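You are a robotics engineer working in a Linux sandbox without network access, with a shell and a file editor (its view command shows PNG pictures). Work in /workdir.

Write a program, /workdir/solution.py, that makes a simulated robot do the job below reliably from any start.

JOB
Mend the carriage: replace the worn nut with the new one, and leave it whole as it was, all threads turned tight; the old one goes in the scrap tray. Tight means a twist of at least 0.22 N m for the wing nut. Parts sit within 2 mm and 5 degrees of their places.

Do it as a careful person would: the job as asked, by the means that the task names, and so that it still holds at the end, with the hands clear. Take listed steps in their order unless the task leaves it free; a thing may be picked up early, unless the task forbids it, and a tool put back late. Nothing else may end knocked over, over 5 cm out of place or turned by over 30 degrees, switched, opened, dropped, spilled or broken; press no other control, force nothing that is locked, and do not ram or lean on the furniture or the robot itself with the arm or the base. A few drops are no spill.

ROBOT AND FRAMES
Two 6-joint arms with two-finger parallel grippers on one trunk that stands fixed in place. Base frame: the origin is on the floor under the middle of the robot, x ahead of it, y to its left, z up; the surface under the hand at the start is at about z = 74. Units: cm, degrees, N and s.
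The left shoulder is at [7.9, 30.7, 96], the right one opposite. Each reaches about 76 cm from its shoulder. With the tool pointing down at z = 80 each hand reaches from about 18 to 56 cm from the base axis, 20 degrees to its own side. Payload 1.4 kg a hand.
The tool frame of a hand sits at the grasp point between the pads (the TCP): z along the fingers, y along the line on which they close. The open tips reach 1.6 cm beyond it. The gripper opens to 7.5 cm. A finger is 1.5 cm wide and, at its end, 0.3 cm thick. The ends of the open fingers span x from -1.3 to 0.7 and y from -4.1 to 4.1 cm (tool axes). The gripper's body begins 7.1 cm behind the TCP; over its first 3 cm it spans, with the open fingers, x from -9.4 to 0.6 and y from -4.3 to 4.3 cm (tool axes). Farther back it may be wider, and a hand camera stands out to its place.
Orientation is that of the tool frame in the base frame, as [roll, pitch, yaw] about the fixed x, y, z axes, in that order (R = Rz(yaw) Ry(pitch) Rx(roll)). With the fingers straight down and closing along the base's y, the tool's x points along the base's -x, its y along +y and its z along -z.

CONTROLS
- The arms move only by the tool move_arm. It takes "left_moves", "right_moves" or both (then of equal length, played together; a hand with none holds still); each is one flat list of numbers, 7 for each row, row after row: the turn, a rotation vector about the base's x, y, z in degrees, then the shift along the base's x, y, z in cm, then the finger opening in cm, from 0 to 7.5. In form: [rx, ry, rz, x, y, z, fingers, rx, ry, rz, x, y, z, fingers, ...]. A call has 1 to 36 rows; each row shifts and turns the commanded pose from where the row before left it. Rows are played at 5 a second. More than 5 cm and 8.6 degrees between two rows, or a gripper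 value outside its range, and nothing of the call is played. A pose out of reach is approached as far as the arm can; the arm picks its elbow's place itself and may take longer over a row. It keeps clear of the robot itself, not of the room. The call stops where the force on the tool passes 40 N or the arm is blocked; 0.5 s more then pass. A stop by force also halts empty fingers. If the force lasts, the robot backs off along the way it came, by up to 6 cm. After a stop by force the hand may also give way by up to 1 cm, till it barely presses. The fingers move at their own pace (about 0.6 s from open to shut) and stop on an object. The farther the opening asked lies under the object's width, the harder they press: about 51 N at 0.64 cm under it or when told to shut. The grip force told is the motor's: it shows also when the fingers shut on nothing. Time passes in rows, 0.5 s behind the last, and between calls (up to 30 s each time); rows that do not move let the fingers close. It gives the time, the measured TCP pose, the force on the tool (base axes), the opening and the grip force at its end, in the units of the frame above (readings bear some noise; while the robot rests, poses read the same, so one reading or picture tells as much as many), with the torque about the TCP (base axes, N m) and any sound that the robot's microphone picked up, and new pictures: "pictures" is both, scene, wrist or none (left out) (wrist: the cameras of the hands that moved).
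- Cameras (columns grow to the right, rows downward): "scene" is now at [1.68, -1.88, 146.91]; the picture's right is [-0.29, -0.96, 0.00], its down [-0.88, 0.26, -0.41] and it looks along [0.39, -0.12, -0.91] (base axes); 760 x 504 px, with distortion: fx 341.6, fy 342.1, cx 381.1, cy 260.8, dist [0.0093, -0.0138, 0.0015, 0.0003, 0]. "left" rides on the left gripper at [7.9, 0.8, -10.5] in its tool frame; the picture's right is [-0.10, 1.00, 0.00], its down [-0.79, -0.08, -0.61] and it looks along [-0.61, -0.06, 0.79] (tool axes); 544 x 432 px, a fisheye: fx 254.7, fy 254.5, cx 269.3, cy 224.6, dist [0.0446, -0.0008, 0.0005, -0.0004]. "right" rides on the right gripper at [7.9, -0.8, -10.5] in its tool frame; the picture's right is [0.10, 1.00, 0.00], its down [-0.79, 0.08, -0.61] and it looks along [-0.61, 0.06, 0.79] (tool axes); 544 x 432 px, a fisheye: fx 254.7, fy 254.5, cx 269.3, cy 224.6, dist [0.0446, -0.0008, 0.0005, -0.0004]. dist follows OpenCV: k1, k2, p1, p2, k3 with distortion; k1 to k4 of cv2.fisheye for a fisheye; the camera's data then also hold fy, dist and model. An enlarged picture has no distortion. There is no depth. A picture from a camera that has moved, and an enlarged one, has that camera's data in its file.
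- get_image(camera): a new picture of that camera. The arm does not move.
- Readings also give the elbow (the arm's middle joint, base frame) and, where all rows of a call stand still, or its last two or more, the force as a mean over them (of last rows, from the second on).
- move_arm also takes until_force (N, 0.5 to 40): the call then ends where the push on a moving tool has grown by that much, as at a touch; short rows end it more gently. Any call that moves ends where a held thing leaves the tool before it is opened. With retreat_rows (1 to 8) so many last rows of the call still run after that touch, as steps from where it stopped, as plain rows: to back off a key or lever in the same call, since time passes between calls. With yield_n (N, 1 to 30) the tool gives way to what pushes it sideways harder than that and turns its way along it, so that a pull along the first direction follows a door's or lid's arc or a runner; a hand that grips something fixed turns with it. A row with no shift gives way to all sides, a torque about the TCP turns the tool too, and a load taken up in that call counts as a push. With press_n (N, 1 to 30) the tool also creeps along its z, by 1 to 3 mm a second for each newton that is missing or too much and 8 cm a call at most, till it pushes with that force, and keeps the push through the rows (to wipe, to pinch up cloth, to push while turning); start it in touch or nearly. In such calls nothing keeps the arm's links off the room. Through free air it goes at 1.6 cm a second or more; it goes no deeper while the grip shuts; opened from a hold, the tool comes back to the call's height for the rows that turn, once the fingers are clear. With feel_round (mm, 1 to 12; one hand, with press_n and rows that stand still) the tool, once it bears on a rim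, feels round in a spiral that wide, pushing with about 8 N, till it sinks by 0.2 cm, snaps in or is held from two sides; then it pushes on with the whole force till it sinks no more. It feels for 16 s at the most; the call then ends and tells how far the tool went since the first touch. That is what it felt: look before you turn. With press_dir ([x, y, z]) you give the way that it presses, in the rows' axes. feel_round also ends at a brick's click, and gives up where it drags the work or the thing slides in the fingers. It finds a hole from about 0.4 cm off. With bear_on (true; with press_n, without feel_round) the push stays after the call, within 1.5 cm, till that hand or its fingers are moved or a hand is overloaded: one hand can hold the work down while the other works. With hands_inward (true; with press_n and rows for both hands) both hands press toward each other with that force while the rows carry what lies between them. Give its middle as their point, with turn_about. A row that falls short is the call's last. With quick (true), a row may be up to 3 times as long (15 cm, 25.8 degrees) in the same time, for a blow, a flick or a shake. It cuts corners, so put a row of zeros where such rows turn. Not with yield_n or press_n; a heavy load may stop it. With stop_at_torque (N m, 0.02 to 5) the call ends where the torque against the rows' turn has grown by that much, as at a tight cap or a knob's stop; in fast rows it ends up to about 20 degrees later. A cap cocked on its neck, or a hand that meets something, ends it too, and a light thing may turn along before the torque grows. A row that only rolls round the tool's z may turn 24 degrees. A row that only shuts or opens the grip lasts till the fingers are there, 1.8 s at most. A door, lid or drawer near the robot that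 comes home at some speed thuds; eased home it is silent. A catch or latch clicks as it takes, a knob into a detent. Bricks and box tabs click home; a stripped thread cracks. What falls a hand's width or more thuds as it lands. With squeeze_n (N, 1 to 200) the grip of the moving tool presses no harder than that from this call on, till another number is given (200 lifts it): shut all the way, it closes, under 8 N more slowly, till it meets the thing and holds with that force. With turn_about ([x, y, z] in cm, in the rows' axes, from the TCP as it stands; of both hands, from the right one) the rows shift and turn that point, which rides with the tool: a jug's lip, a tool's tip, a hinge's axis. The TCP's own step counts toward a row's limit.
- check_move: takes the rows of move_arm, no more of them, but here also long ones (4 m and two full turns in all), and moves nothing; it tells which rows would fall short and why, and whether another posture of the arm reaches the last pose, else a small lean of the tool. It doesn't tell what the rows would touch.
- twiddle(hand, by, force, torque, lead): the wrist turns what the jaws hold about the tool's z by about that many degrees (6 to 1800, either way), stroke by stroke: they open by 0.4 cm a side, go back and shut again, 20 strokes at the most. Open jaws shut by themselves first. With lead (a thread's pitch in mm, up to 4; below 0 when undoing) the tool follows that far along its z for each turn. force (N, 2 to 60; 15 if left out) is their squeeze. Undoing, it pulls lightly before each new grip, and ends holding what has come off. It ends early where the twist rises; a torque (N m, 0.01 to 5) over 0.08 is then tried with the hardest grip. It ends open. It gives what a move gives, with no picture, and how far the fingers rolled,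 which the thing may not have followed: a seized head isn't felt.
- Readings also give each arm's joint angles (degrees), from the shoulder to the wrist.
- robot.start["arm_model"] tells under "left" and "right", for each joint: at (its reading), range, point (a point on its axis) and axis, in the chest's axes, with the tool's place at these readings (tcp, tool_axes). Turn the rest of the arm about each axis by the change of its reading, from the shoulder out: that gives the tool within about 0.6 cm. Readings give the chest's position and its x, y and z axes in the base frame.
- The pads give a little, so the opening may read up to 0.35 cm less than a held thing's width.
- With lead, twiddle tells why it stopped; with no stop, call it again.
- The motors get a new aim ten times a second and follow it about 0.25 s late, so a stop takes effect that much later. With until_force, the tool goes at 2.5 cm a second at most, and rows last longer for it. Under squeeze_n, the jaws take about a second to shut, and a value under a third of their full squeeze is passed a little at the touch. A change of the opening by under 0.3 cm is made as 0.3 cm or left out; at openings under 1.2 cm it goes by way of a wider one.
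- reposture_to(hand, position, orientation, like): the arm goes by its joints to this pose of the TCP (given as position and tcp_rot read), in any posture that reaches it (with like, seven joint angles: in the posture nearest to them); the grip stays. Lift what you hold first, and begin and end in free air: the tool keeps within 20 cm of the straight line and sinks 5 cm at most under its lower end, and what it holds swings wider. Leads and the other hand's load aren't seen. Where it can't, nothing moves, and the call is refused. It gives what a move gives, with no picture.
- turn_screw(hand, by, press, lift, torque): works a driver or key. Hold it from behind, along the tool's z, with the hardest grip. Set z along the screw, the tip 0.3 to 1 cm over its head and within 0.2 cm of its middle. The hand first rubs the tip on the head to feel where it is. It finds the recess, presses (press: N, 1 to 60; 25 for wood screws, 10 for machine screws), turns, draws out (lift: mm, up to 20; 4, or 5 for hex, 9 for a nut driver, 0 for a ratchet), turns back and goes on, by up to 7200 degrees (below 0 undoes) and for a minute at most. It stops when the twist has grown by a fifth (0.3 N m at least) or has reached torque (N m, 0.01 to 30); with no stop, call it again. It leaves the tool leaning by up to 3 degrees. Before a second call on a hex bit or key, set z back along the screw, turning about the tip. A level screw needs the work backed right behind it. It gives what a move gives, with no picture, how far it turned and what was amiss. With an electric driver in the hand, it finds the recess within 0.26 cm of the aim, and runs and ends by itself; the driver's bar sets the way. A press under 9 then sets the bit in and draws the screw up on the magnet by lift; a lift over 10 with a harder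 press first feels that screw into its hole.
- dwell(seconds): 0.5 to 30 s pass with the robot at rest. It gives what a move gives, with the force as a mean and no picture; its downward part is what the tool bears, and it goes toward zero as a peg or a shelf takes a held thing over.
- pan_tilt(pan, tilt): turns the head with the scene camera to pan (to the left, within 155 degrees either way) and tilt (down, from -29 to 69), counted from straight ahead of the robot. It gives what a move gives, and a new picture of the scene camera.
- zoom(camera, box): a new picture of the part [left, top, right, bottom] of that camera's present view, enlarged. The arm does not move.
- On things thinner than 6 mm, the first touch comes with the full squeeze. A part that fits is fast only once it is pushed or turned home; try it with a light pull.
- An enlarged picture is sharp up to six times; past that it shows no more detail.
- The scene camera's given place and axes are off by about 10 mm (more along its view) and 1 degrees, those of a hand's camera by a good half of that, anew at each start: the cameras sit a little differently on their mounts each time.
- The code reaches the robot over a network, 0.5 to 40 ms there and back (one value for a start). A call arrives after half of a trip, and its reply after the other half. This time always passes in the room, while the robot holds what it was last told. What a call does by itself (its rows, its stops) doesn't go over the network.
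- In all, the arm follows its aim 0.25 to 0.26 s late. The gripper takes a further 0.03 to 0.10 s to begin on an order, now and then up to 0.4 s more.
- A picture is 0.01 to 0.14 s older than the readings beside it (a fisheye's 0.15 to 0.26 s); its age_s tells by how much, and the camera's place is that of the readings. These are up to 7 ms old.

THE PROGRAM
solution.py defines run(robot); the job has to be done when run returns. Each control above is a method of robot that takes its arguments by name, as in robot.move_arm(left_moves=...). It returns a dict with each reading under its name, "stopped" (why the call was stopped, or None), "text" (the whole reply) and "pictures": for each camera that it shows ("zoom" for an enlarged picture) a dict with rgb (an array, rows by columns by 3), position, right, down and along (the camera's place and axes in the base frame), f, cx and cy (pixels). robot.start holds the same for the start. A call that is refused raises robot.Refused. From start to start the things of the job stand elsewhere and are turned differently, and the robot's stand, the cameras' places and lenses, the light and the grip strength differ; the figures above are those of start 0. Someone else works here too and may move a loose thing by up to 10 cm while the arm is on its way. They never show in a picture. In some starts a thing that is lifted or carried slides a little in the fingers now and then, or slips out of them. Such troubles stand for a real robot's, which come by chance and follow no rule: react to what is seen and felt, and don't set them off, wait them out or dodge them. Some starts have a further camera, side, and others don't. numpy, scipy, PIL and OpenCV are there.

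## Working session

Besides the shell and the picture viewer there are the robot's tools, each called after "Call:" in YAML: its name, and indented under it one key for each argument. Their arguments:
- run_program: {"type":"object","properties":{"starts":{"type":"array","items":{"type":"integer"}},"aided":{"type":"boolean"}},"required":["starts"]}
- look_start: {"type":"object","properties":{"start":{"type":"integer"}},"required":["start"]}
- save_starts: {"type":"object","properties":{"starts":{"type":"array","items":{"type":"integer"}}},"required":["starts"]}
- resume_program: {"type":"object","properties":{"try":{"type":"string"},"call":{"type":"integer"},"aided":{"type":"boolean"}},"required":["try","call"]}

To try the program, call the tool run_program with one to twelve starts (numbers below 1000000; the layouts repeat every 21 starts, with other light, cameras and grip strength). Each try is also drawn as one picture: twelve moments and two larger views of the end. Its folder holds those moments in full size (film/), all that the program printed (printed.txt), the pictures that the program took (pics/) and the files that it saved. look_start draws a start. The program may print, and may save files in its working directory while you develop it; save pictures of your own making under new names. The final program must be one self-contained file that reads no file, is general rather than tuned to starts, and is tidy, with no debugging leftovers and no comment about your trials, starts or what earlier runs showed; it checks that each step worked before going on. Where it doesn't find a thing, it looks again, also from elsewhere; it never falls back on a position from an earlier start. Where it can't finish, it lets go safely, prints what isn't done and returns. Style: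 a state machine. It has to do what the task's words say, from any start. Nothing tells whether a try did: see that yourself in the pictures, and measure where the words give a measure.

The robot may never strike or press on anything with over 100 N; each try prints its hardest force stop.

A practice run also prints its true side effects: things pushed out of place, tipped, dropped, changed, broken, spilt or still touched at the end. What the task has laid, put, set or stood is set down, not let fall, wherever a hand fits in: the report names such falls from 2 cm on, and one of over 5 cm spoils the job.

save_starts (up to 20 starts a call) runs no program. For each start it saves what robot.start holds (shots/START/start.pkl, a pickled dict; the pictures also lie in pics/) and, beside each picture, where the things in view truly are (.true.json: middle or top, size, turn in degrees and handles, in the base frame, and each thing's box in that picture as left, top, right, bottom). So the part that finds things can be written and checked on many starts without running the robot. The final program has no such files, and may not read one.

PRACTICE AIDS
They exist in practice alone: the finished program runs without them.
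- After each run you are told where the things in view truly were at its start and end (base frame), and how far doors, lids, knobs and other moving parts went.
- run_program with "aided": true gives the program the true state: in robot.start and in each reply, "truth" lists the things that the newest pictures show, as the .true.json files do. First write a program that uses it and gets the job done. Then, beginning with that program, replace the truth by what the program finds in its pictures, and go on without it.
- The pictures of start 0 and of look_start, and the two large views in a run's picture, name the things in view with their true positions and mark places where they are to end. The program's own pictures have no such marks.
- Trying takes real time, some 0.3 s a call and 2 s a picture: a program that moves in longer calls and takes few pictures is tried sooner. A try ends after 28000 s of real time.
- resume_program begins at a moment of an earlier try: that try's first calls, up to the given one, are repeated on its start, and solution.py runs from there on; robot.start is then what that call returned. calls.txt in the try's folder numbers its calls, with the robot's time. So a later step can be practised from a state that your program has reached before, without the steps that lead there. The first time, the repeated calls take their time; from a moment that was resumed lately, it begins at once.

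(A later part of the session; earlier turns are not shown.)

```bash
cd /workdir/dev && wc -l p*.py && cat p4_arm.py
```

```text
  170 p1_geom.py
  229 p2_vision.py
  164 p3_models.py
  194 p4_arm.py
  387 p5_bench.py
  377 p6_job.py
  338 p7_states.py
 1859 total


# ---------------------------------------------------------------- one arm

class Setback(Exception):
    """A step did not work as it should."""


class Arm:
    """An arm, its camera, and a Kalman filter for how far the true hand is from the read one.

    The filter's state is: joint offsets, joint play, a twist of the base and a twist of the tool.
    """
    SPREAD = np.r_[1.5, 2, 2.5, 2.5, 2.5, 3, .25, .4, .5, .5, .5, .4, .3, .3, 4, 4, 4, 1, .6, .6, .6, .15, .1, .2]
    FRICTION = np.array([1.5, 1.5, 1.5, .25, .25, 0])

    def __init__(self, robot, side):
        start = robot.start
        self.robot, self.side = robot, side
        self.sign = 1 if side == 'left' else -1
        self.chain = Chain(start['arm_model'][side], np.array(start['chest position']))
        self.state = np.zeros(24)
        self.cov = np.diag(self.SPREAD ** 2)
        self.q = self.chain.home
        self.read(start)
        self.aim, self.opening = self.reading, min(self.width, 7.5)
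        picture = start['pictures'][side]
        self.lens = View(picture)
        axes = rot(rotvec(np.c_[picture['right'], picture['down'], picture['along']]))
        self.mount = inv(self.reading) @ pose(picture['position'], axes)
        self.mount_doubt = spread(.7, .7, .7, .8, .8, .8)
        self.load, self.withdrawn, self.swinging, self.sightings, self.calibrations = None, False, False, 0, 0

    def read(self, reply):
        key = self.side + '_'
        roll, pitch, yaw = reply[key + 'tcp_rot']
        self.reading = pose(reply[key + 'position']) @ turn(z=yaw) @ turn(y=pitch) @ turn(x=roll)
        q = self.chain.inverse(self.reading, np.array(reply[key + 'joint angles'])[Chain.MOVING])[0]
        kept = np.exp(-np.abs(q - self.q).max() / 60)
        fade = np.r_[np.ones(6), np.full(6, kept), np.ones(12)]
        self.state = self.state * fade
        self.cov = self.cov * np.outer(fade, fade) + np.diag((1 - fade ** 2) * self.SPREAD ** 2)
        self.q, self.width, self.torque = q, reply[key + 'grip_width'], np.array(reply[key + 'torque'])
        self.hand = self.predict(self.state)
        self.reply = reply  # DEV

    def predict(self, x):
        return twist(x[12:18]) @ self.chain.forward(self.q + x[:6] + x[6:12])[0] @ twist(x[18:])

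    @property
    def camera(self):
        return self.hand @ self.mount

    @property
    def holds(self):
        return self.load is not None and abs(self.width - self.load.gap) < .7

    def learn(self, known, match, loose=False):
        """Take in a sighting of a thing at a known pose; of a loose thing, only its height and tilt count."""
        free = 100. if loose else 0.
        noise = inv(match.information + 1e-3 * np.eye(6)) + spread(.1, .1, .1, .01, .01, .01)
        noise += spread(loose * .5, loose * .5, free, free, free, loose * .08)

        def error(x):
            return untwist(inv(match.M) @ inv(self.predict(x) @ self.mount) @ known)

        x = self.state
        for _ in range(2):
            e = error(x)
            J = np.stack([error(x + 1e-2 * d) - e for d in np.eye(24)], 1) * 1e2
            gain = self.cov @ J.T @ inv(J @ self.cov @ J.T + noise)
            x = self.state - gain @ (e + J @ (self.state - x))
        self.state, self.cov = x, self.cov - gain @ J @ self.cov
        self.hand = self.predict(x)
        self.sightings += not loose

    def joints_for(self, H, near):
        x = self.state
        return self.chain.inverse(inv(twist(x[12:18])) @ H @ inv(twist(x[18:])), near, x[:6] + x[6:12])

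    def slack(self, H, near):
        """Joint readings for H, and the degrees that they keep from their limits; negative out of reach."""
        q, miss = self.joints_for(H, near)
        return q, -miss if miss > .02 else min((q - self.chain.low).min(), (self.chain.high - q).min())

    def send(self, rows, **options):
        moves = [float(v) for row in rows for v in row]
        reply = self.robot.move_arm(**{self.side + '_moves': moves}, pictures='none', **options)
        self.read(reply)
        for row in rows:
            self.aim = stepped(self.aim, row[:6])
        self.opening, self.withdrawn, self.swinging = rows[-1][6], False, True
        if reply['stopped'] or 'out of reach' in reply['text']:
            self.aim = self.reading
            if reply['stopped'] or np.array(rows)[:, :6].any():
                raise Setback(f"the {self.side} arm was stopped: {reply['stopped'] or 'out of reach'}")

    @property
    def lag(self):
        """How far friction and load keep the hand from its commanded pose."""
        return step_to(self.aim, self.reading)

    @property
    def lasting_lag(self):
        """The part of the lag that is too large to be friction, and so will stay during a longer move."""
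        return self.lag - np.clip(self.lag, -self.FRICTION, self.FRICTION)

    def follow(self, poses, lag, opening=None, step=4.8, swing=8.4, **options):
        """Move through true poses, allowing for this lag."""
        opening = self.opening if opening is None else opening
        rows, q, at = [], self.q, self.aim
        for H in poses:
            q = self.joints_for(H, q)[0]
            goal = self.chain.forward(self.chain.inverse(stepped(self.chain.forward(q)[0], -lag), q)[0])[0]
            change = step_to(at, goal)
            count = int(max(norm(change[:3]) / swing, norm(change[3:]) / step)) + 1
            rows += [np.r_[change / count, opening]] * count
            at = goal
        for i in range(0, len(rows), 36):
            self.send(rows[i:i + 36], **options)

    def glide(self, goal):
        """A short move that starts and ends gently, so that the soft arm does not swing."""
        count = 4 + int(1.3 * norm(self.miss(goal)[3:]))
        eased = np.sin(np.linspace(0, np.pi / 2, count + 1)[1:]) ** 2
        self.follow([blend(self.hand, goal, u) for u in eased], self.lag)

    def nudge(self, *changes):
        """One small turn and shift of the commanded pose for each row."""
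        self.follow([stepped(self.hand, change) for change in np.cumsum(changes, axis=0)], self.lag)

    def lift(self, height):
        self.glide(shift(z=height) @ self.hand)

    def grip(self, opening, **options):
        self.send([np.r_[np.zeros(6), opening]], **options)

    def miss(self, H):
        return step_to(self.hand, H)

    def settle(self, H, across=.1, up=.12, tries=6):
        """Work the joints' friction out of the hand's pose."""
        for _ in range(tries):
            miss = self.miss(H)
            if norm(miss[3:5]) < across and abs(miss[5]) < up and norm(miss[:3]) < 8 * across:
                return
            self.nudge(*[np.clip(miss * [.7, .7, .7, .8, .8, 1], -1, 1) / 4] * 4)

    def creep(self, H, step, give):
        """Go straight up or down to H, steering against drift, until the hand is held back by `give` cm."""
        way, steered, held = np.sign(self.miss(H)[5]), np.zeros(5), 0.
        for _ in range(40):
            miss = self.miss(H)
            if way * miss[5] < .05 or held > give:
                return
            steer = np.clip(steered + np.clip(.6 * miss[:5], -step, step), -.7 * give, .7 * give) - steered
            stride = np.clip(way * miss[5], step / 2, step)
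            self.nudge(*[np.r_[steer, way * stride] / 3] * 3)
            steered, held = steered + steer, max(0, held + stride - 2 * way * (miss[5] - self.miss(H)[5]))

    def ease_off(self, lag):
        """Take back a downward push until only this much of it is left."""
        if self.lag[5] > lag + .2:
            self.nudge(*[np.r_[np.zeros(5), self.lag[5] - lag] / 4] * 4)

    def steady(self):
        """Pictures are older than readings, so the arm has to have been at rest for a moment."""
        if self.swinging:
            self.read(self.robot.dwell(seconds=.5))
            self.swinging = False

    def zoom(self, points, margin=15):
        """An enlarged picture of the given true points."""
        self.steady()
        uv = self.lens.project(carry(inv(self.camera), points))
        low, high = np.clip([uv.min(0) - margin, uv.max(0) + margin], 0, self.lens.size)
        half = np.clip((high - low).max() / 2, 50, 170)
        middle = np.clip((low + high) / 2, half, self.lens.size - half)
        box = [int(v) for v in np.r_[middle - half, middle + half]]
        return View(self.robot.zoom(camera=self.side, box=box)['pictures']['zoom'])

    def look(self):
        self.steady()
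        return View(self.robot.get_image(camera=self.side)['pictures'][self.side])

    def calibrate(self):
        """Find where the camera truly sits from its picture of the fingers."""
        edges = finger_edges(self.width)
        view, guess = self.zoom(carry(self.hand, edges[:, :3]), 35), inv(self.mount)
        for start in scan(view, [guess], lattice(.15, 1.5, 1.5, 2.4), lambda eye: edges, 4):
            match = fit(view, guess, lambda eye: edges, self.mount_doubt, (8, 5, 3, 3), start=start)
            if match.share > .7:
                self.mount, self.mount_doubt = inv(match.M), inv(inv(self.mount_doubt) + match.information)
                self.calibrations += 1
```

```bash
cd /workdir/dev && cat p6_job.py
```

```text
# ---------------------------------------------------------------- choosing and making moves

YAWS = np.arange(-135, 136, 7.5)
LEANS = (12, 18, 24, 30, 36, 42, 48, 0, -12, -18, -24, -30)
HOVER = 3.5
TIP = 4.5           # degrees by which the new nut is tipped to enter its pocket
DOWN = np.array([0, 0, 0, 0, 0, -1.])
NO_WAY = 100.
FULL_SQUEEZE = 200
LOOKOUTS = [  # x, y (to the arm's own side), z, yaw, lean, opening
    (37, 12, 96, -10, 18, 7.5), (36, 28, 96, -10, 22, 2.5), (31, 24, 95, -20, 0, 5), (35, 0, 95, -30, 10, 6.5),
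    (42, 20, 94, 20, 25, 3.5), (34, 38, 94, 15, 10, 7), (44, 6, 94, -40, 25, 4.5), (27, 10, 94, -50, 0, 3)]
VANTAGES = [(0, 7.5), (35, 3.5), (-25, 6), (18, 2.5), (-12, 5), (45, 7)]   # yaw to the arm's own side, opening


@dataclass
class Plan:
    cost: float
    arm: Arm
    lean: float
    yaw: float      # of the tool as it takes the thing
    goal: np.ndarray


class Handler:
    """Finds, picks, carries and puts things with either arm."""

    def __init__(self, robot):
        self.arms = [Arm(robot, side) for side in ('left', 'right')]
        self.bench = Bench()

    def travel(self, arm, goal, opening=None):
        """Go to a pose low over the things, with the other arm out of the way."""
        for other in self.arms:
            if other is not arm:
                self.withdraw(other)
        self.skim(arm, goal, opening)

    def withdraw(self, arm):
        if not arm.withdrawn:
            self.skim(arm, tool_at((30, arm.sign * 40, TABLE + 22)))
            arm.withdrawn = True

    def skim(self, arm, goal, opening=None):
        points = hand_points(max(arm.width, opening or 0))
        room, step = 3., 3.5
        if arm.load:
            load = np.r_[lattice(2, *arm.load.shape.size[:2]), arm.load.corners()]
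            points = np.r_[points, carry(arm.load.offset, load)]
            room, step, opening = 1.4, 2., None
        routes, length = [], norm(arm.miss(goal)[3:5]) + 1
        for detour in (0, 5, 10) if length > 20 else (0,):
            path = np.array([arm.hand] + between(arm.hand, goal, step * length / (length + detour)))
            path[:, 0, 3] -= detour * np.sin(np.linspace(0, np.pi, len(path)))
            X = np.array([carry(H, points) for H in path])
            lift = np.maximum((self.bench.heights(X, 2.) + room - X[..., 2]).max(1), 0)
            path[:, 2, 3] = np.maximum(path[:, 2, 3], maximum_filter1d((path[:, 2, 3] + lift) * (lift > 0), 3))
            routes.append((lift.max() + 2 * lift.mean() + .2 * detour, detour, path))
        path = min(routes)[2]
        if path[0, 2, 3] > arm.hand[2, 3] + .3:
            arm.glide(path[0])
        lag = (arm.lag if arm.load else arm.lasting_lag) + DOWN * np.clip(arm.lag[5], 0, .8)
        arm.follow([blend(path[0], path[1], .4), *path[1:-1], blend(path[-2], path[-1], .6), path[-1]], lag, opening,
                   step + .5)
        if abs(arm.miss(goal)[5]) > .8:
            arm.glide(goal)

    def costs(self, arm, thing, M, lean, hover=HOVER):
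        """How awkward a grip on the thing at M is, for each of the tool's yaws."""
        costs = np.full(len(YAWS), NO_WAY)
        offset = M[:2, 3] - arm.chain.points[0, :2]
        if norm(offset) > 75:
            return costs
        ahead = np.degrees(np.arctan2(offset[1], offset[0]))
        poses = [thing.grasp(M, yaw, lean) for yaw in YAWS]
        X = np.array([carry(H, hand_points(thing.grip.opening)) for H in poses])
        room = X[..., 2] - self.bench.heights(X, .8, thing)
        room = np.minimum(room[:, :4].min(1) + 2.5, room[:, 4:].min(1))
        room[(X[:, :4, 2] < self.bench.heights(X[:, :4], .2, thing) - .4).any(1)] = 0
        first = np.argmin(np.abs(YAWS - ahead))
        for indices in (range(first, len(YAWS)), range(first, -1, -1)):
            q = arm.chain.home
            for i in indices:
                q, slack = arm.slack(poses[i], q)
                if slack > 2:
                    slack = min(slack, arm.slack(shift(z=hover) @ poses[i], q)[1] + 1.5)
                if slack < -8:
                    break
                if slack > 2 and room[i] > 1.2:
                    costs[i] = abs(lean) / 12 + abs(YAWS[i] - ahead) / 120 + 14 / slack + max(0, 2.4 - room[i])
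        return costs

    def best_put(self, thing, costs, yaw, goal, any_heading):
        """Cost and pose for putting down at goal a thing gripped at this yaw; the plate keeps its ends' places."""
        M, period = thing.pose, 360 if thing is self.bench.plate else 180
        needed = wrap(heading(goal) - heading(M), period)
        turns = YAWS - yaw if any_heading else needed + np.array([-period, 0, period])
        total = np.interp(yaw + turns, YAWS, costs, NO_WAY, NO_WAY) + np.abs(turns) / 180
        return total.min(), pose(goal[:3, 3]) @ turn(z=heading(M) + turns[total.argmin()])

    def plan(self, thing, grip, goal, any_heading):
        """The best way for one arm to take a thing to goal with this grip, or None."""
        thing.grip, M, plans = grip, thing.pose, []
        yaws = YAWS if grip.yaw is None else wrap(heading(M) + grip.yaw, 180) + np.array([-180, 0, 180])
        for lean, arm in product(LEANS, self.arms):
            if plans and min(plan.cost for plan in plans) < lean / 6 + .5:
                break
            takes = np.interp(yaws, YAWS, self.costs(arm, thing, M, lean), NO_WAY, NO_WAY)
            if takes.min() < 10:
                puts = self.costs(arm, thing, goal, lean)
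                if thing is self.bench.new:
                    puts = np.maximum(puts, self.costs(arm, thing, goal, lean - 1.5 * TIP))
                for yaw, take in zip(yaws, takes):
                    put, end = self.best_put(thing, puts, yaw, goal, any_heading)
                    if max(take, put) < 10:
                        plans.append(Plan(take + put, arm, lean, yaw, end))
        return min(plans, key=lambda plan: plan.cost, default=None)

    def spots(self, thing, near):
        """Bare places on the table, with room for the fingers, nearest first."""
        bench = self.bench
        a, b = thing.shape.size[:2] if thing is bench.plate else (2.5, 2.5)
        R = flat(bench.carriage.pose, 0)[:3, :3]
        places = lattice(1.5, 12, 33) + (38, 0, TABLE)
        places = places[on_grid(bench.free, places[:, None] + lattice(1, a + 1, b + 1) @ R.T).all(1)]
        around = lattice(1.5, a + 2.5, b + 1.5) @ R.T
        places = places[(bench.heights(places[:, None] + around, 1.2, thing) < TABLE + .1).all(1)]
        spots = []
        for place in sorted(places, key=lambda p: norm(p[:2] - near[:2])):
            if len(spots) < 10 and all(norm(place - spot[:3, 3]) > 4 for spot in spots):
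                spots.append(pose(place, R))
        return spots

    def look_out(self, arm, x, y, z, yaw, lean, opening):
        self.travel(arm, tool_at((x, arm.sign * y, z), arm.sign * yaw, lean), opening)

    def look_at(self, thing, yaw=0., opening=7.5, arm=None):
        """Point a hand's camera, by default the nearer one's, at the thing's last place."""
        x, y = thing.pose[:2, 3]
        arm = arm or self.arms[int(y < 0)]
        shoulder = arm.chain.points[0, :2]
        offset = np.array([np.clip(x, 32, 54), y]) - shoulder
        reach, ahead = np.clip(norm(offset) - 2, 26, 54), np.degrees(np.arctan2(offset[1], offset[0]))
        place = shoulder + offset * reach / norm(offset)
        self.travel(arm, tool_at((*place, TABLE + 16), ahead + arm.sign * yaw, reach - 26), opening)
        return arm

    def find_near(self, thing):
        thing.lost = True
        return any(self.bench.search(self.look_at(thing, *vantage), thing, close=True) for vantage in VANTAGES[:3])

    def find(self, thing):
        """Look for a lost thing: round its last place, then all over the table, where a close look has to agree."""
        last = thing.pose
        if last is not None and self.find_near(thing):
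            return
        for arm, lookout in product(self.arms, LOOKOUTS):
            self.look_out(arm, *lookout)
            if self.bench.search(arm, thing, close=False) and self.find_near(thing):
                return
            thing.rest = last
        raise Setback(f'the {thing.name} was not found')

    def close_on(self, arm, width, squeeze=FULL_SQUEEZE):
        """Shut the fingers; True if they stop on something this wide."""
        arm.grip(0, squeeze_n=squeeze)
        if arm.width > width + .25:
            arm.grip(0)
        return abs(arm.width - width + .1) < .35

    def check_load(self, arm):
        if not arm.holds:
            raise Setback(f'the {arm.load.name} slipped out of the fingers')

    def hand_for(self, arm, M, exact=True):
        """The hand's pose that brings the load, as it now sits in the fingers, to M."""
        self.check_load(arm)
        if not self.bench.see_held(arm) and exact:
            raise Setback(f'the {arm.load.name} is not seen in the fingers')
        dinsert(self.bench, arm, arm.load, M)  # DEV
        return M @ inv(arm.load.offset)

    def pick(self, thing, plan):
        arm, bench = plan.arm, self.bench
        start = thing.pose

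        def grasp(over):
            turned = 0 if thing.grip.yaw is None else heading(thing.pose @ inv(start))
            return thing.grasp(thing.pose, plan.yaw + turned, plan.lean, over)

        def look():
            bench.see_carriage(arm)
            if not bench.see_again(arm, thing):
                thing.lost = True
                raise Setback(f'the {thing.name} is not where it was')

        self.travel(arm, grasp(HOVER), thing.grip.opening)
        look()
        arm.glide(grasp(.4))
        higher = 0.
        for _ in range(5):
            look()
            arm.settle(grasp(higher))
            if self.close_on(arm, thing.grip.width) or thing.tumbled and arm.width > 1:
                thing.ride(arm)
                return self.lift_clear(arm)
            higher += .15 * (arm.width > thing.grip.width)
            arm.grip(thing.grip.opening)
        raise Setback(f'the grip on the {thing.name} missed')

    def lift_clear(self, arm):
        """Raise the load straight off whatever passes through it."""
        self.check_load(arm)
        thing, bench = arm.load, self.bench
        clear = thing.pose[2, 3] + .6
        if bench.is_over_seat(thing):
            clear = bench.seat(thing)[2, 3] + self.entry(thing) + .4
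        if thing.pose[2, 3] < clear:
            arm.creep(shift(z=clear - thing.pose[2, 3]) @ arm.hand, .8, 3.)
        self.check_load(arm)
        bench.see_held(arm)
        if thing.pose[2, 3] < clear - .4:
            raise Setback(f'the {thing.name} did not come up with the hand')

    def entry(self, thing):
        """The height over its seat at which a part first meets the carriage."""
        if thing in self.bench.wings:
            return STUD_TOP - WING_SEAT
        return NUT_SEAT + NEW_NUT.size[2] - PLATE_SEAT if thing is self.bench.plate else PLATE_SEAT - NUT_SEAT

    def bring(self, arm, goal, over):
        self.bench.call_roll(arm)
        self.travel(arm, shift(z=over) @ goal @ inv(arm.load.offset))
        self.check_load(arm)
        self.bench.see_carriage(arm)

    def release(self, arm, M, free):
        """Open the fingers once the hand's lag is nearly what it was in free air."""
        thing = arm.load
        arm.ease_off(free + .5)
        thing.lay(M)
        arm.grip(thing.grip.opening)
        arm.lift(HOVER)
        self.bench.see_carriage(arm)

    def let_go(self, arm):
        """Lower whatever the hand holds until it rests, open the fingers and lift them clear."""
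        thing = arm.load
        if thing and arm.width > .2:
            arm.creep(shift(z=TABLE - thing.pose[2, 3]) @ arm.hand, .6, .8)
        if thing:
            thing.lay(thing.pose)
            thing.lost = True
        arm.grip(arm.opening or min(arm.width + 1.6, 7.5))
        if arm.hand[2, 3] < TABLE + 12:
            arm.lift(HOVER)

    def set_down(self, arm, goal):
        """Stand the load on a level surface."""
        thing = arm.load
        arm.glide(shift(z=.3) @ self.hand_for(arm, goal, exact=False))
        free = arm.lag[5]
        arm.creep(shift(z=-.3) @ self.hand_for(arm, goal, exact=False), .4, .7)
        self.check_load(arm)
        self.bench.see_held(arm)
        if min(thing.pose[2, 3], carry(arm.hand, hand_points(arm.width))[:, 2].min()) > goal[2, 3] + .6:
            raise Setback(f'the {thing.name} met something on its way down')
        self.release(arm, flat(thing.pose, goal[2, 3]), free)
        if not self.bench.see_again(arm, thing):
            thing.lost = True
            raise Setback(f'the {thing.name} does not stand where it was put')

    def slide_in(self, arm, target):
        """Slide the load towards the target under a light push, until it sinks."""
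        level = arm.hand[2, 3]
        for _ in range(8):
            across = np.clip((target - arm.load.pose)[:2, 3], -.15, .15)
            arm.nudge(*[np.r_[0, 0, 0, across, -.1] / 3] * 3)
            if arm.hand[2, 3] < level - .25:
                return

    def insert(self, arm, goal):
        """Lower the load onto its seat; the nut, which has no lead-in, is tipped into a corner of its pocket."""
        thing, bench = arm.load, self.bench
        entry, home = self.entry(thing), THREAD if thing in bench.wings else 0

        def hand_for(M, height):
            bench.see_carriage(arm)
            return shift(z=height) @ self.hand_for(arm, M)

        self.bring(arm, goal, entry + 1.5)
        x, y = np.sign((inv(goal) @ arm.hand)[:2, 2]) * (thing is bench.new)
        tipped = goal @ shift(-.18 * x, -.18 * y) @ turn(-TIP * y, TIP * x)
        for _ in range(6):
            arm.glide(hand_for(tipped, entry + .7))
            arm.settle(hand_for(tipped, entry + .5), .07, .3, 5)
            free = arm.lag[5]
            arm.creep(hand_for(tipped, home - .15), .3, .6)
            for sticks in range(3):
                H = hand_for(goal, home - .15)
                if bench.height(thing) < home + min(.45, (entry - home) * .55):
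                    if tilt(thing.pose) > 3:
                        arm.glide(H)
                    return self.release(arm, flat(thing.pose, goal[2, 3] + home), free + .3)
                if sticks < 2:
                    self.slide_in(arm, goal @ shift(.15 * x, .15 * y))
                    arm.creep(H, .3, .5)
            arm.ease_off(free)
            self.lift_clear(arm)
        raise Setback(f'the {thing.name} does not go in')

    def set_aside(self, arm):
        """Stand the load on the nearest bare place."""
        thing = arm.load
        lean = np.degrees(np.arccos(-(inv(thing.offset))[2, 2]))
        for spot in self.spots(thing, thing.pose[:3, 3]):
            cost, goal = self.best_put(thing, self.costs(arm, thing, spot, lean), yaw_of(arm.hand), spot,
                                       thing is not self.bench.plate)
            if cost < 10:
                self.bring(arm, goal, 1.4)
                return self.set_down(arm, goal)
        raise Setback(f'there is no room for the {thing.name}')

    def park(self, thing, near):
        """Move a thing to a bare place near this point."""
        for grip, spot in product(thing.shape.grips, self.spots(thing, near)):
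            plan = self.plan(thing, grip, spot, thing is not self.bench.plate)
            if plan:
                self.pick(thing, plan)
                self.bring(plan.arm, plan.goal, 1.4)
                return self.set_down(plan.arm, plan.goal)
        raise Setback(f'the {thing.name} cannot be reached')

    def swings(self, thing, arm, way):
        """The widest swing of the hand's lean, down (way 1) or up (way -1), that rights a tumbled thing."""
        top, leans = thing.pose[:3, 2], sorted(LEANS)[::-way]
        askew = np.abs(wrap(YAWS - np.degrees(np.arctan2(-way * top[1], -way * top[0]))))
        for take in leans:
            misses = askew + NO_WAY * (self.costs(arm, thing, thing.pose, take) > 12)
            if misses.min() > 16:
                continue
            for lean, spot in product(leans[::-1], self.spots(thing, np.array([34, arm.sign * 14]))[:3]):
                costs = self.costs(arm, thing, spot, lean)
                if costs.min() < 10 and way * (take - lean) < tilt(thing.pose) + 6:
                    goal = thing.grasp(spot, YAWS[costs.argmin()], lean)
                    return [Plan(way * (lean - take), arm, take, YAWS[misses.argmin()], goal)]
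        return []

    def stand_up(self, thing):
        """Take a tumbled thing from its top side and let it go as nearly upright as the hand can lean."""
        for _ in range(5):
            if not thing.tumbled:
                return
            thing.grip = thing.shape.side_grip
            plans = [plan for arm in self.arms for way in (1, -1) for plan in self.swings(thing, arm, way)]
            if not plans:
                break
            plan = min(plans, key=lambda plan: plan.cost)
            dplan(thing, plan)  # DEV
            self.pick(thing, plan)
            self.travel(plan.arm, shift(z=2) @ plan.goal)
            self.let_go(plan.arm)
            self.find(thing)
        raise Setback(f'the {thing.name} lies on its side')

    def fetch(self, thing, goal, any_heading):
        """Pick a thing up so that it can be put at goal, by way of the table's middle if need be."""
        for _ in range(2):
            plan = self.plan(thing, thing.shape.grips[0], goal, any_heading)
            dplan(thing, plan)  # DEV
            if plan and plan.lean <= 36:
                self.pick(thing, plan)
                return plan
            self.park(thing, np.array([40., 0]))
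        raise Setback(f'the {thing.name} cannot be brought to its place')
```

```bash
cd /workdir/dev && cat p7_states.py
```

```text
# ---------------------------------------------------------------- turning a wing nut

STROKE_SQUEEZE = 30
WINDOWS = {97.5: 0, 112.5: 3, 120: 3.4, 180: 5}     # spans of yaw for quarter or half turns, and their worth
TIGHT = .48         # N m; the margin over the job's 0.22 covers the friction in the reading


class Turner:
    """Turns a wing nut on its stud, stroke by stroke, within the yaws that an arm can reach."""

    def __init__(self, handler, wing):
        self.handler, self.bench, self.wing = handler, handler.bench, wing
        options = []
        for arm, lean in product(handler.arms, (18, 24, 30, 36)):
            costs = handler.costs(arm, wing, self.bench.seat(wing), lean, hover=1.8)
            for (i, low), (j, high) in product(enumerate(YAWS), repeat=2):
                if high - low in WINDOWS and costs[i:j + 1].max() < 10:
                    score = WINDOWS[high - low] - costs[i:j + 1].mean() - costs[i:j + 1].max() / 2
                    options.append((score, arm, lean, low, high))
        if not options:
            raise Setback('a wing nut is out of reach')
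        _, self.arm, self.lean, self.low, self.high = max(options, key=lambda option: option[0])
        self.yaw, self.lag, self.by_tips = (self.low + self.high) / 2, np.zeros(6), True
        dwindow(self)  # DEV

    @property
    def height(self):
        return self.bench.height(self.wing)

    @property
    def nearly_off(self):
        return self.height > THREAD - .17

    def poses(self, end, step):
        """Tool poses round the stud, up to this yaw."""
        M = shift(z=self.height) @ self.bench.seat(self.wing)
        yaws = np.linspace(self.yaw, end, int(abs(end - self.yaw) / step) + 2)[1:]
        self.yaw = end
        return [self.wing.grasp(M, yaw, self.lean, .35 * self.by_tips) for yaw in yaws]

    def look(self):
        for _ in range(3):
            if self.bench.see_on_stud(self.arm, self.wing):
                return
            self.arm.grip(self.arm.opening)
            self.bench.see_carriage(self.arm)
        self.wing.lost = True
        raise Setback('a wing nut is not seen on its stud')

    def approach(self):
        """Bring the open fingers down round the wing nut."""
        self.handler.travel(self.arm, shift(z=HOVER) @ self.poses(self.yaw, 1)[0], self.wing.grip.opening)
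        self.bench.see_carriage(self.arm)
        self.bench.see_plate_again(self.arm)
        self.look()
        self.arm.glide(self.poses(self.yaw, 1)[0])

    def grip(self, way, squeeze):
        """Swing the open fingers back and take the wing tips or, where they must hold a loose nut steady, the hub.

        In a narrow window the two grips take turns.
        """
        arm, wing = self.arm, self.wing
        period, phase = 180 if self.high - self.low >= 180 else 90, 90 * self.nearly_off
        start = self.low if way > 0 else self.high
        for _ in range(3):
            yaw = start + way * ((way * (heading(wing.pose) + phase - start) + 4) % period - 4)
            self.by_tips = abs(wrap(heading(wing.pose) - yaw, 180)) < 45
            if abs(yaw - self.yaw) > 6:
                poses = self.poses(yaw, 14)
                arm.follow(poses + poses[-1:], arm.lasting_lag, swing=17, quick=True)
            self.look()
            if abs(wrap(heading(wing.pose) - self.yaw, 90)) < 6:
                break
        for _ in range(4):
            self.by_tips = abs(wrap(heading(wing.pose) - self.yaw, 180)) < 45
            H = self.poses(self.yaw + wrap(heading(wing.pose) - self.yaw, 90), 90)[0]
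            arm.settle(H, .15, .2, 4)
            self.lag = arm.lasting_lag
            if self.handler.close_on(arm, WING_SPAN if self.by_tips else wing.grip.width, squeeze):
                dstroke(self)  # DEV
                return
            print('   regrip', DR[0].n, arm.width, arm.miss(H)[3:])  # DEV
            arm.grip(wing.grip.opening)
            self.look()
        raise Setback('the grip on a wing nut missed')

    def turn_to(self, yaw, press=0., torque=TIGHT):
        """Turn the gripped wing nut, unless the twist grows by this torque first."""
        before = self.yaw
        try:
            self.arm.follow(self.poses(yaw, 7.6), self.lag - DOWN * press, stop_at_torque=torque)
        except Setback:
            self.yaw, self.lag = yaw_of(self.arm.hand), np.zeros(6)
        self.wing.lay(shift(z=(self.yaw - before) * PITCH / 360) @ spin(self.wing.pose, self.yaw - before))

    def comes_off(self):
        """Pull lightly; the hand goes back down if the thread still holds."""
        arm, before, lag = self.arm, self.arm.hand, self.arm.lag
        self.wing.ride(arm)
        resting = self.wing.pose
        arm.lift(2.3)
        rise = arm.hand[2, 3] - before[2, 3]
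        dtug(arm, before)  # DEV
        if rise > 1.1 or rise > .5 and self.bench.see_held(arm) and self.wing.pose[2, 3] > resting[2, 3] + .35:
            return True
        self.wing.lay(resting)
        arm.follow([shift(z=z) @ before for z in (1.8, 1.2, .6, .2, 0)], lag)
        return False

    def undo(self):
        """Turn the wing nut off its stud; it ends in the hand."""
        arm = self.arm
        self.approach()
        turning = False
        for _ in range(45):
            seated, nearly_off = self.height < .1, self.nearly_off
            self.grip(1, FULL_SQUEEZE if seated else STROKE_SQUEEZE)
            off = nearly_off and not turning and self.comes_off()
            if not off:
                self.turn_to(self.high, .25 * nearly_off, 2 * TIGHT if seated else TIGHT)
                turning = self.yaw == self.high
                off = nearly_off and not self.by_tips and self.comes_off()
            if off:
                arm.grip(0, squeeze_n=FULL_SQUEEZE)
                return self.handler.lift_clear(arm)
            arm.grip(self.wing.grip.opening)
        raise Setback('a wing nut does not come off')

    def is_tight(self):
        """Turn on in small steps until the twist rises."""
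        twists = [self.arm.torque[2]]
        while self.yaw > self.low and twists[-1] < TIGHT and len(twists) < 45:
            self.turn_to(max(self.low, self.yaw - (4 if twists[-1] > .12 else 7)), torque=2 * TIGHT)
            twists.append(self.arm.torque[2])
        dtwists(self, twists)  # DEV
        return twists[-1] >= TIGHT

    def do_up(self):
        """Run the wing nut down its stud and tighten it; False if it binds or does not take the thread."""
        arm, wing = self.arm, self.wing
        self.approach()
        expected = self.height
        while self.height < expected + 4 * PITCH:
            self.grip(-1, FULL_SQUEEZE if self.height < .2 else STROKE_SQUEEZE)
            start, free = self.yaw, (self.height - .03) / PITCH * 360
            if free > 10:
                self.turn_to(max(self.low, self.yaw - free), .35 * self.nearly_off)
            tight = self.is_tight()
            arm.grip(wing.grip.opening)
            expected -= max(start - self.yaw, 30) * PITCH / 360
            if tight:
                self.look()
                break
        arm.lift(HOVER)
        return tight and self.height < .3


# ---------------------------------------------------------------- the job

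class Job(Handler):
    """Each state does one step, checks it and names the next one."""

    def __init__(self, robot):
        super().__init__(robot)
        self.tight = [False, False]

    def find_carriage(self):
        for arm, lookout in product(self.arms, LOOKOUTS):
            self.look_out(arm, *lookout)
            arm.calibrate()
            self.bench.spot_carriage(arm)
            if not self.bench.carriage.lost:
                return 'calibrate_arms'
        raise Setback('the carriage was not found')

    def calibrate_arms(self):
        bench = self.bench
        for arm in self.arms:
            for count, vantage in enumerate(VANTAGES):
                self.look_at(bench.carriage, *vantage, arm)
                arm.calibrate()
                if not (arm.sightings and bench.see_carriage(arm)):
                    bench.spot_carriage(arm)
                if count and min(arm.calibrations, arm.sightings) >= 2:
                    break
            else:
                raise Setback(f'the {arm.side} camera does not make out its fingers and the carriage')
        return 'survey_table'

    def survey_table(self):
        bench = self.bench
        for arm, lookout in product(self.arms[::-1], LOOKOUTS[:3]):
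            self.look_out(arm, *lookout)
            bench.see_carriage(arm)
            view = arm.look()
            bench.map(arm, view)
            for thing in (bench.new, bench.tray):
                if thing.lost:
                    bench.spot(arm, thing, bench.hunches_standing(thing, bench.candidates(arm, thing, view)))
        for thing in (bench.new, bench.tray):
            if thing.lost:
                self.find(thing)
        return 'take_off_wing_nuts'

    def take_off_wing_nuts(self):
        for wing in self.bench.wings:
            if self.bench.is_over_seat(wing):
                turner = Turner(self, wing)
                turner.undo()
                self.set_aside(turner.arm)
        return 'take_off_plate'

    def take_off_plate(self):
        bench = self.bench
        bench.cover(False)
        if bench.is_over_seat(bench.plate):
            self.park(bench.plate, bench.plate.pose[:3, 3])
        return 'scrap_worn_nut'

    def scrap_worn_nut(self):
        bench = self.bench
        if not bench.is_scrapped():
            before = bench.tray.pose
            plan = self.fetch(bench.worn, before @ shift(z=TRAY_FLOOR), True)
            self.bring(plan.arm, plan.goal, 4)
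            if not bench.see_again(plan.arm, bench.tray):
                bench.tray.lost = True
                raise Setback('the scrap tray is not where it was')
            self.set_down(plan.arm, bench.tray.pose @ inv(before) @ plan.goal)
            if not bench.is_scrapped():
                raise Setback('the worn nut is not seen in the scrap tray')
        return 'seat_new_nut'

    def put_on_seat(self, thing):
        bench = self.bench
        if not bench.is_seated(thing):
            plan = self.fetch(thing, bench.seat(thing), False)
            self.insert(plan.arm, plan.goal)
            if not (bench.see_near_seat(plan.arm, thing, 1.) and bench.is_seated(thing)):
                raise Setback(f'the {thing.name} does not sit in its place')

    def seat_new_nut(self):
        self.put_on_seat(self.bench.new)
        return 'put_on_plate'

    def put_on_plate(self):
        self.put_on_seat(self.bench.plate)
        self.bench.cover(True)
        return 'put_on_wing_nuts'

    def put_on_wing_nuts(self):
        bench = self.bench
        for i, wing in enumerate(bench.wings):
            if not bench.is_over_seat(wing):
                plan = self.fetch(wing, shift(z=THREAD) @ bench.seat(wing), True)
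                self.insert(plan.arm, shift(z=-THREAD) @ plan.goal)
            if not self.tight[i]:
                dstate(self, 'put_on_wing_nuts')  # DEV
                turner = Turner(self, wing)
                self.tight[i] = turner.do_up()
                if not self.tight[i]:
                    turner.undo()
                    raise Setback('a wing nut did not run down its stud')
        return 'check_scrap_tray'

    def check_scrap_tray(self):
        bench = self.bench
        arm = self.look_at(bench.worn)
        bench.see_carriage(arm)
        for thing in (bench.tray, bench.worn):
            if not bench.see_again(arm, thing):
                self.find(thing)
        return 'clear_hands' if bench.is_scrapped() else 'scrap_worn_nut'

    def clear_hands(self):
        for arm in self.arms:
            self.withdraw(arm)
        return 'done'

    def recover(self):
        """After a setback: get the hands clear, find what is lost, and put down what they still hold."""
        bench = self.bench
        for arm in self.arms:
            if arm.load and not arm.load.tumbled:
                try:
                    self.lift_clear(arm)
                    continue
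                except Setback as trouble:
                    print(f'recover: {trouble}')
            if not arm.withdrawn:
                self.let_go(arm)
        for thing in bench.things:
            if thing.lost and thing.pose is not None:
                self.find(thing)
        for arm in self.arms:
            if arm.load:
                self.set_aside(arm)
        for part in (*bench.wings, bench.new, bench.worn, bench.plate):
            if not (part.lost or part is bench.worn and bench.is_scrapped()):
                self.stand_up(part)
                if part.pose[2, 3] > TABLE + .1 and not bench.is_over_seat(part):
                    self.park(part, part.pose[:3, 3])

    def give_up(self, state):
        """Let go safely, and say which steps are left."""
        for step, arm in product((self.let_go, self.withdraw), self.arms):
            try:
                step(arm)
            except (Setback, arm.robot.Refused) as trouble:
                print(f'give_up: {trouble}')
        print('Not done:', ', '.join(STEPS[STEPS.index(state):]).replace('_', ' '))


STEPS = ['find_carriage', 'calibrate_arms', 'survey_table', 'take_off_wing_nuts', 'take_off_plate', 'scrap_worn_nut',
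         'seat_new_nut', 'put_on_plate', 'put_on_wing_nuts', 'check_scrap_tray', 'clear_hands']
MOST_SETBACKS = 12


def run(robot):
    job, state, setbacks, shaken = Job(robot), STEPS[0], 0, False
    job, state = dresume(job, state)  # DEV
    while state != 'done' and setbacks < MOST_SETBACKS:
        try:
            if shaken:
                job.recover()
                shaken = False
            dstate(job, state)  # DEV
            state = getattr(job, state)()
        except (Setback, robot.Refused) as trouble:
            print(f'{state}: {trouble}')
            setbacks, shaken = setbacks + 1, True
            dsetback(job, setbacks)  # DEV
    if state != 'done':
        job.give_up(state)
    dextra(job)  # DEV
```

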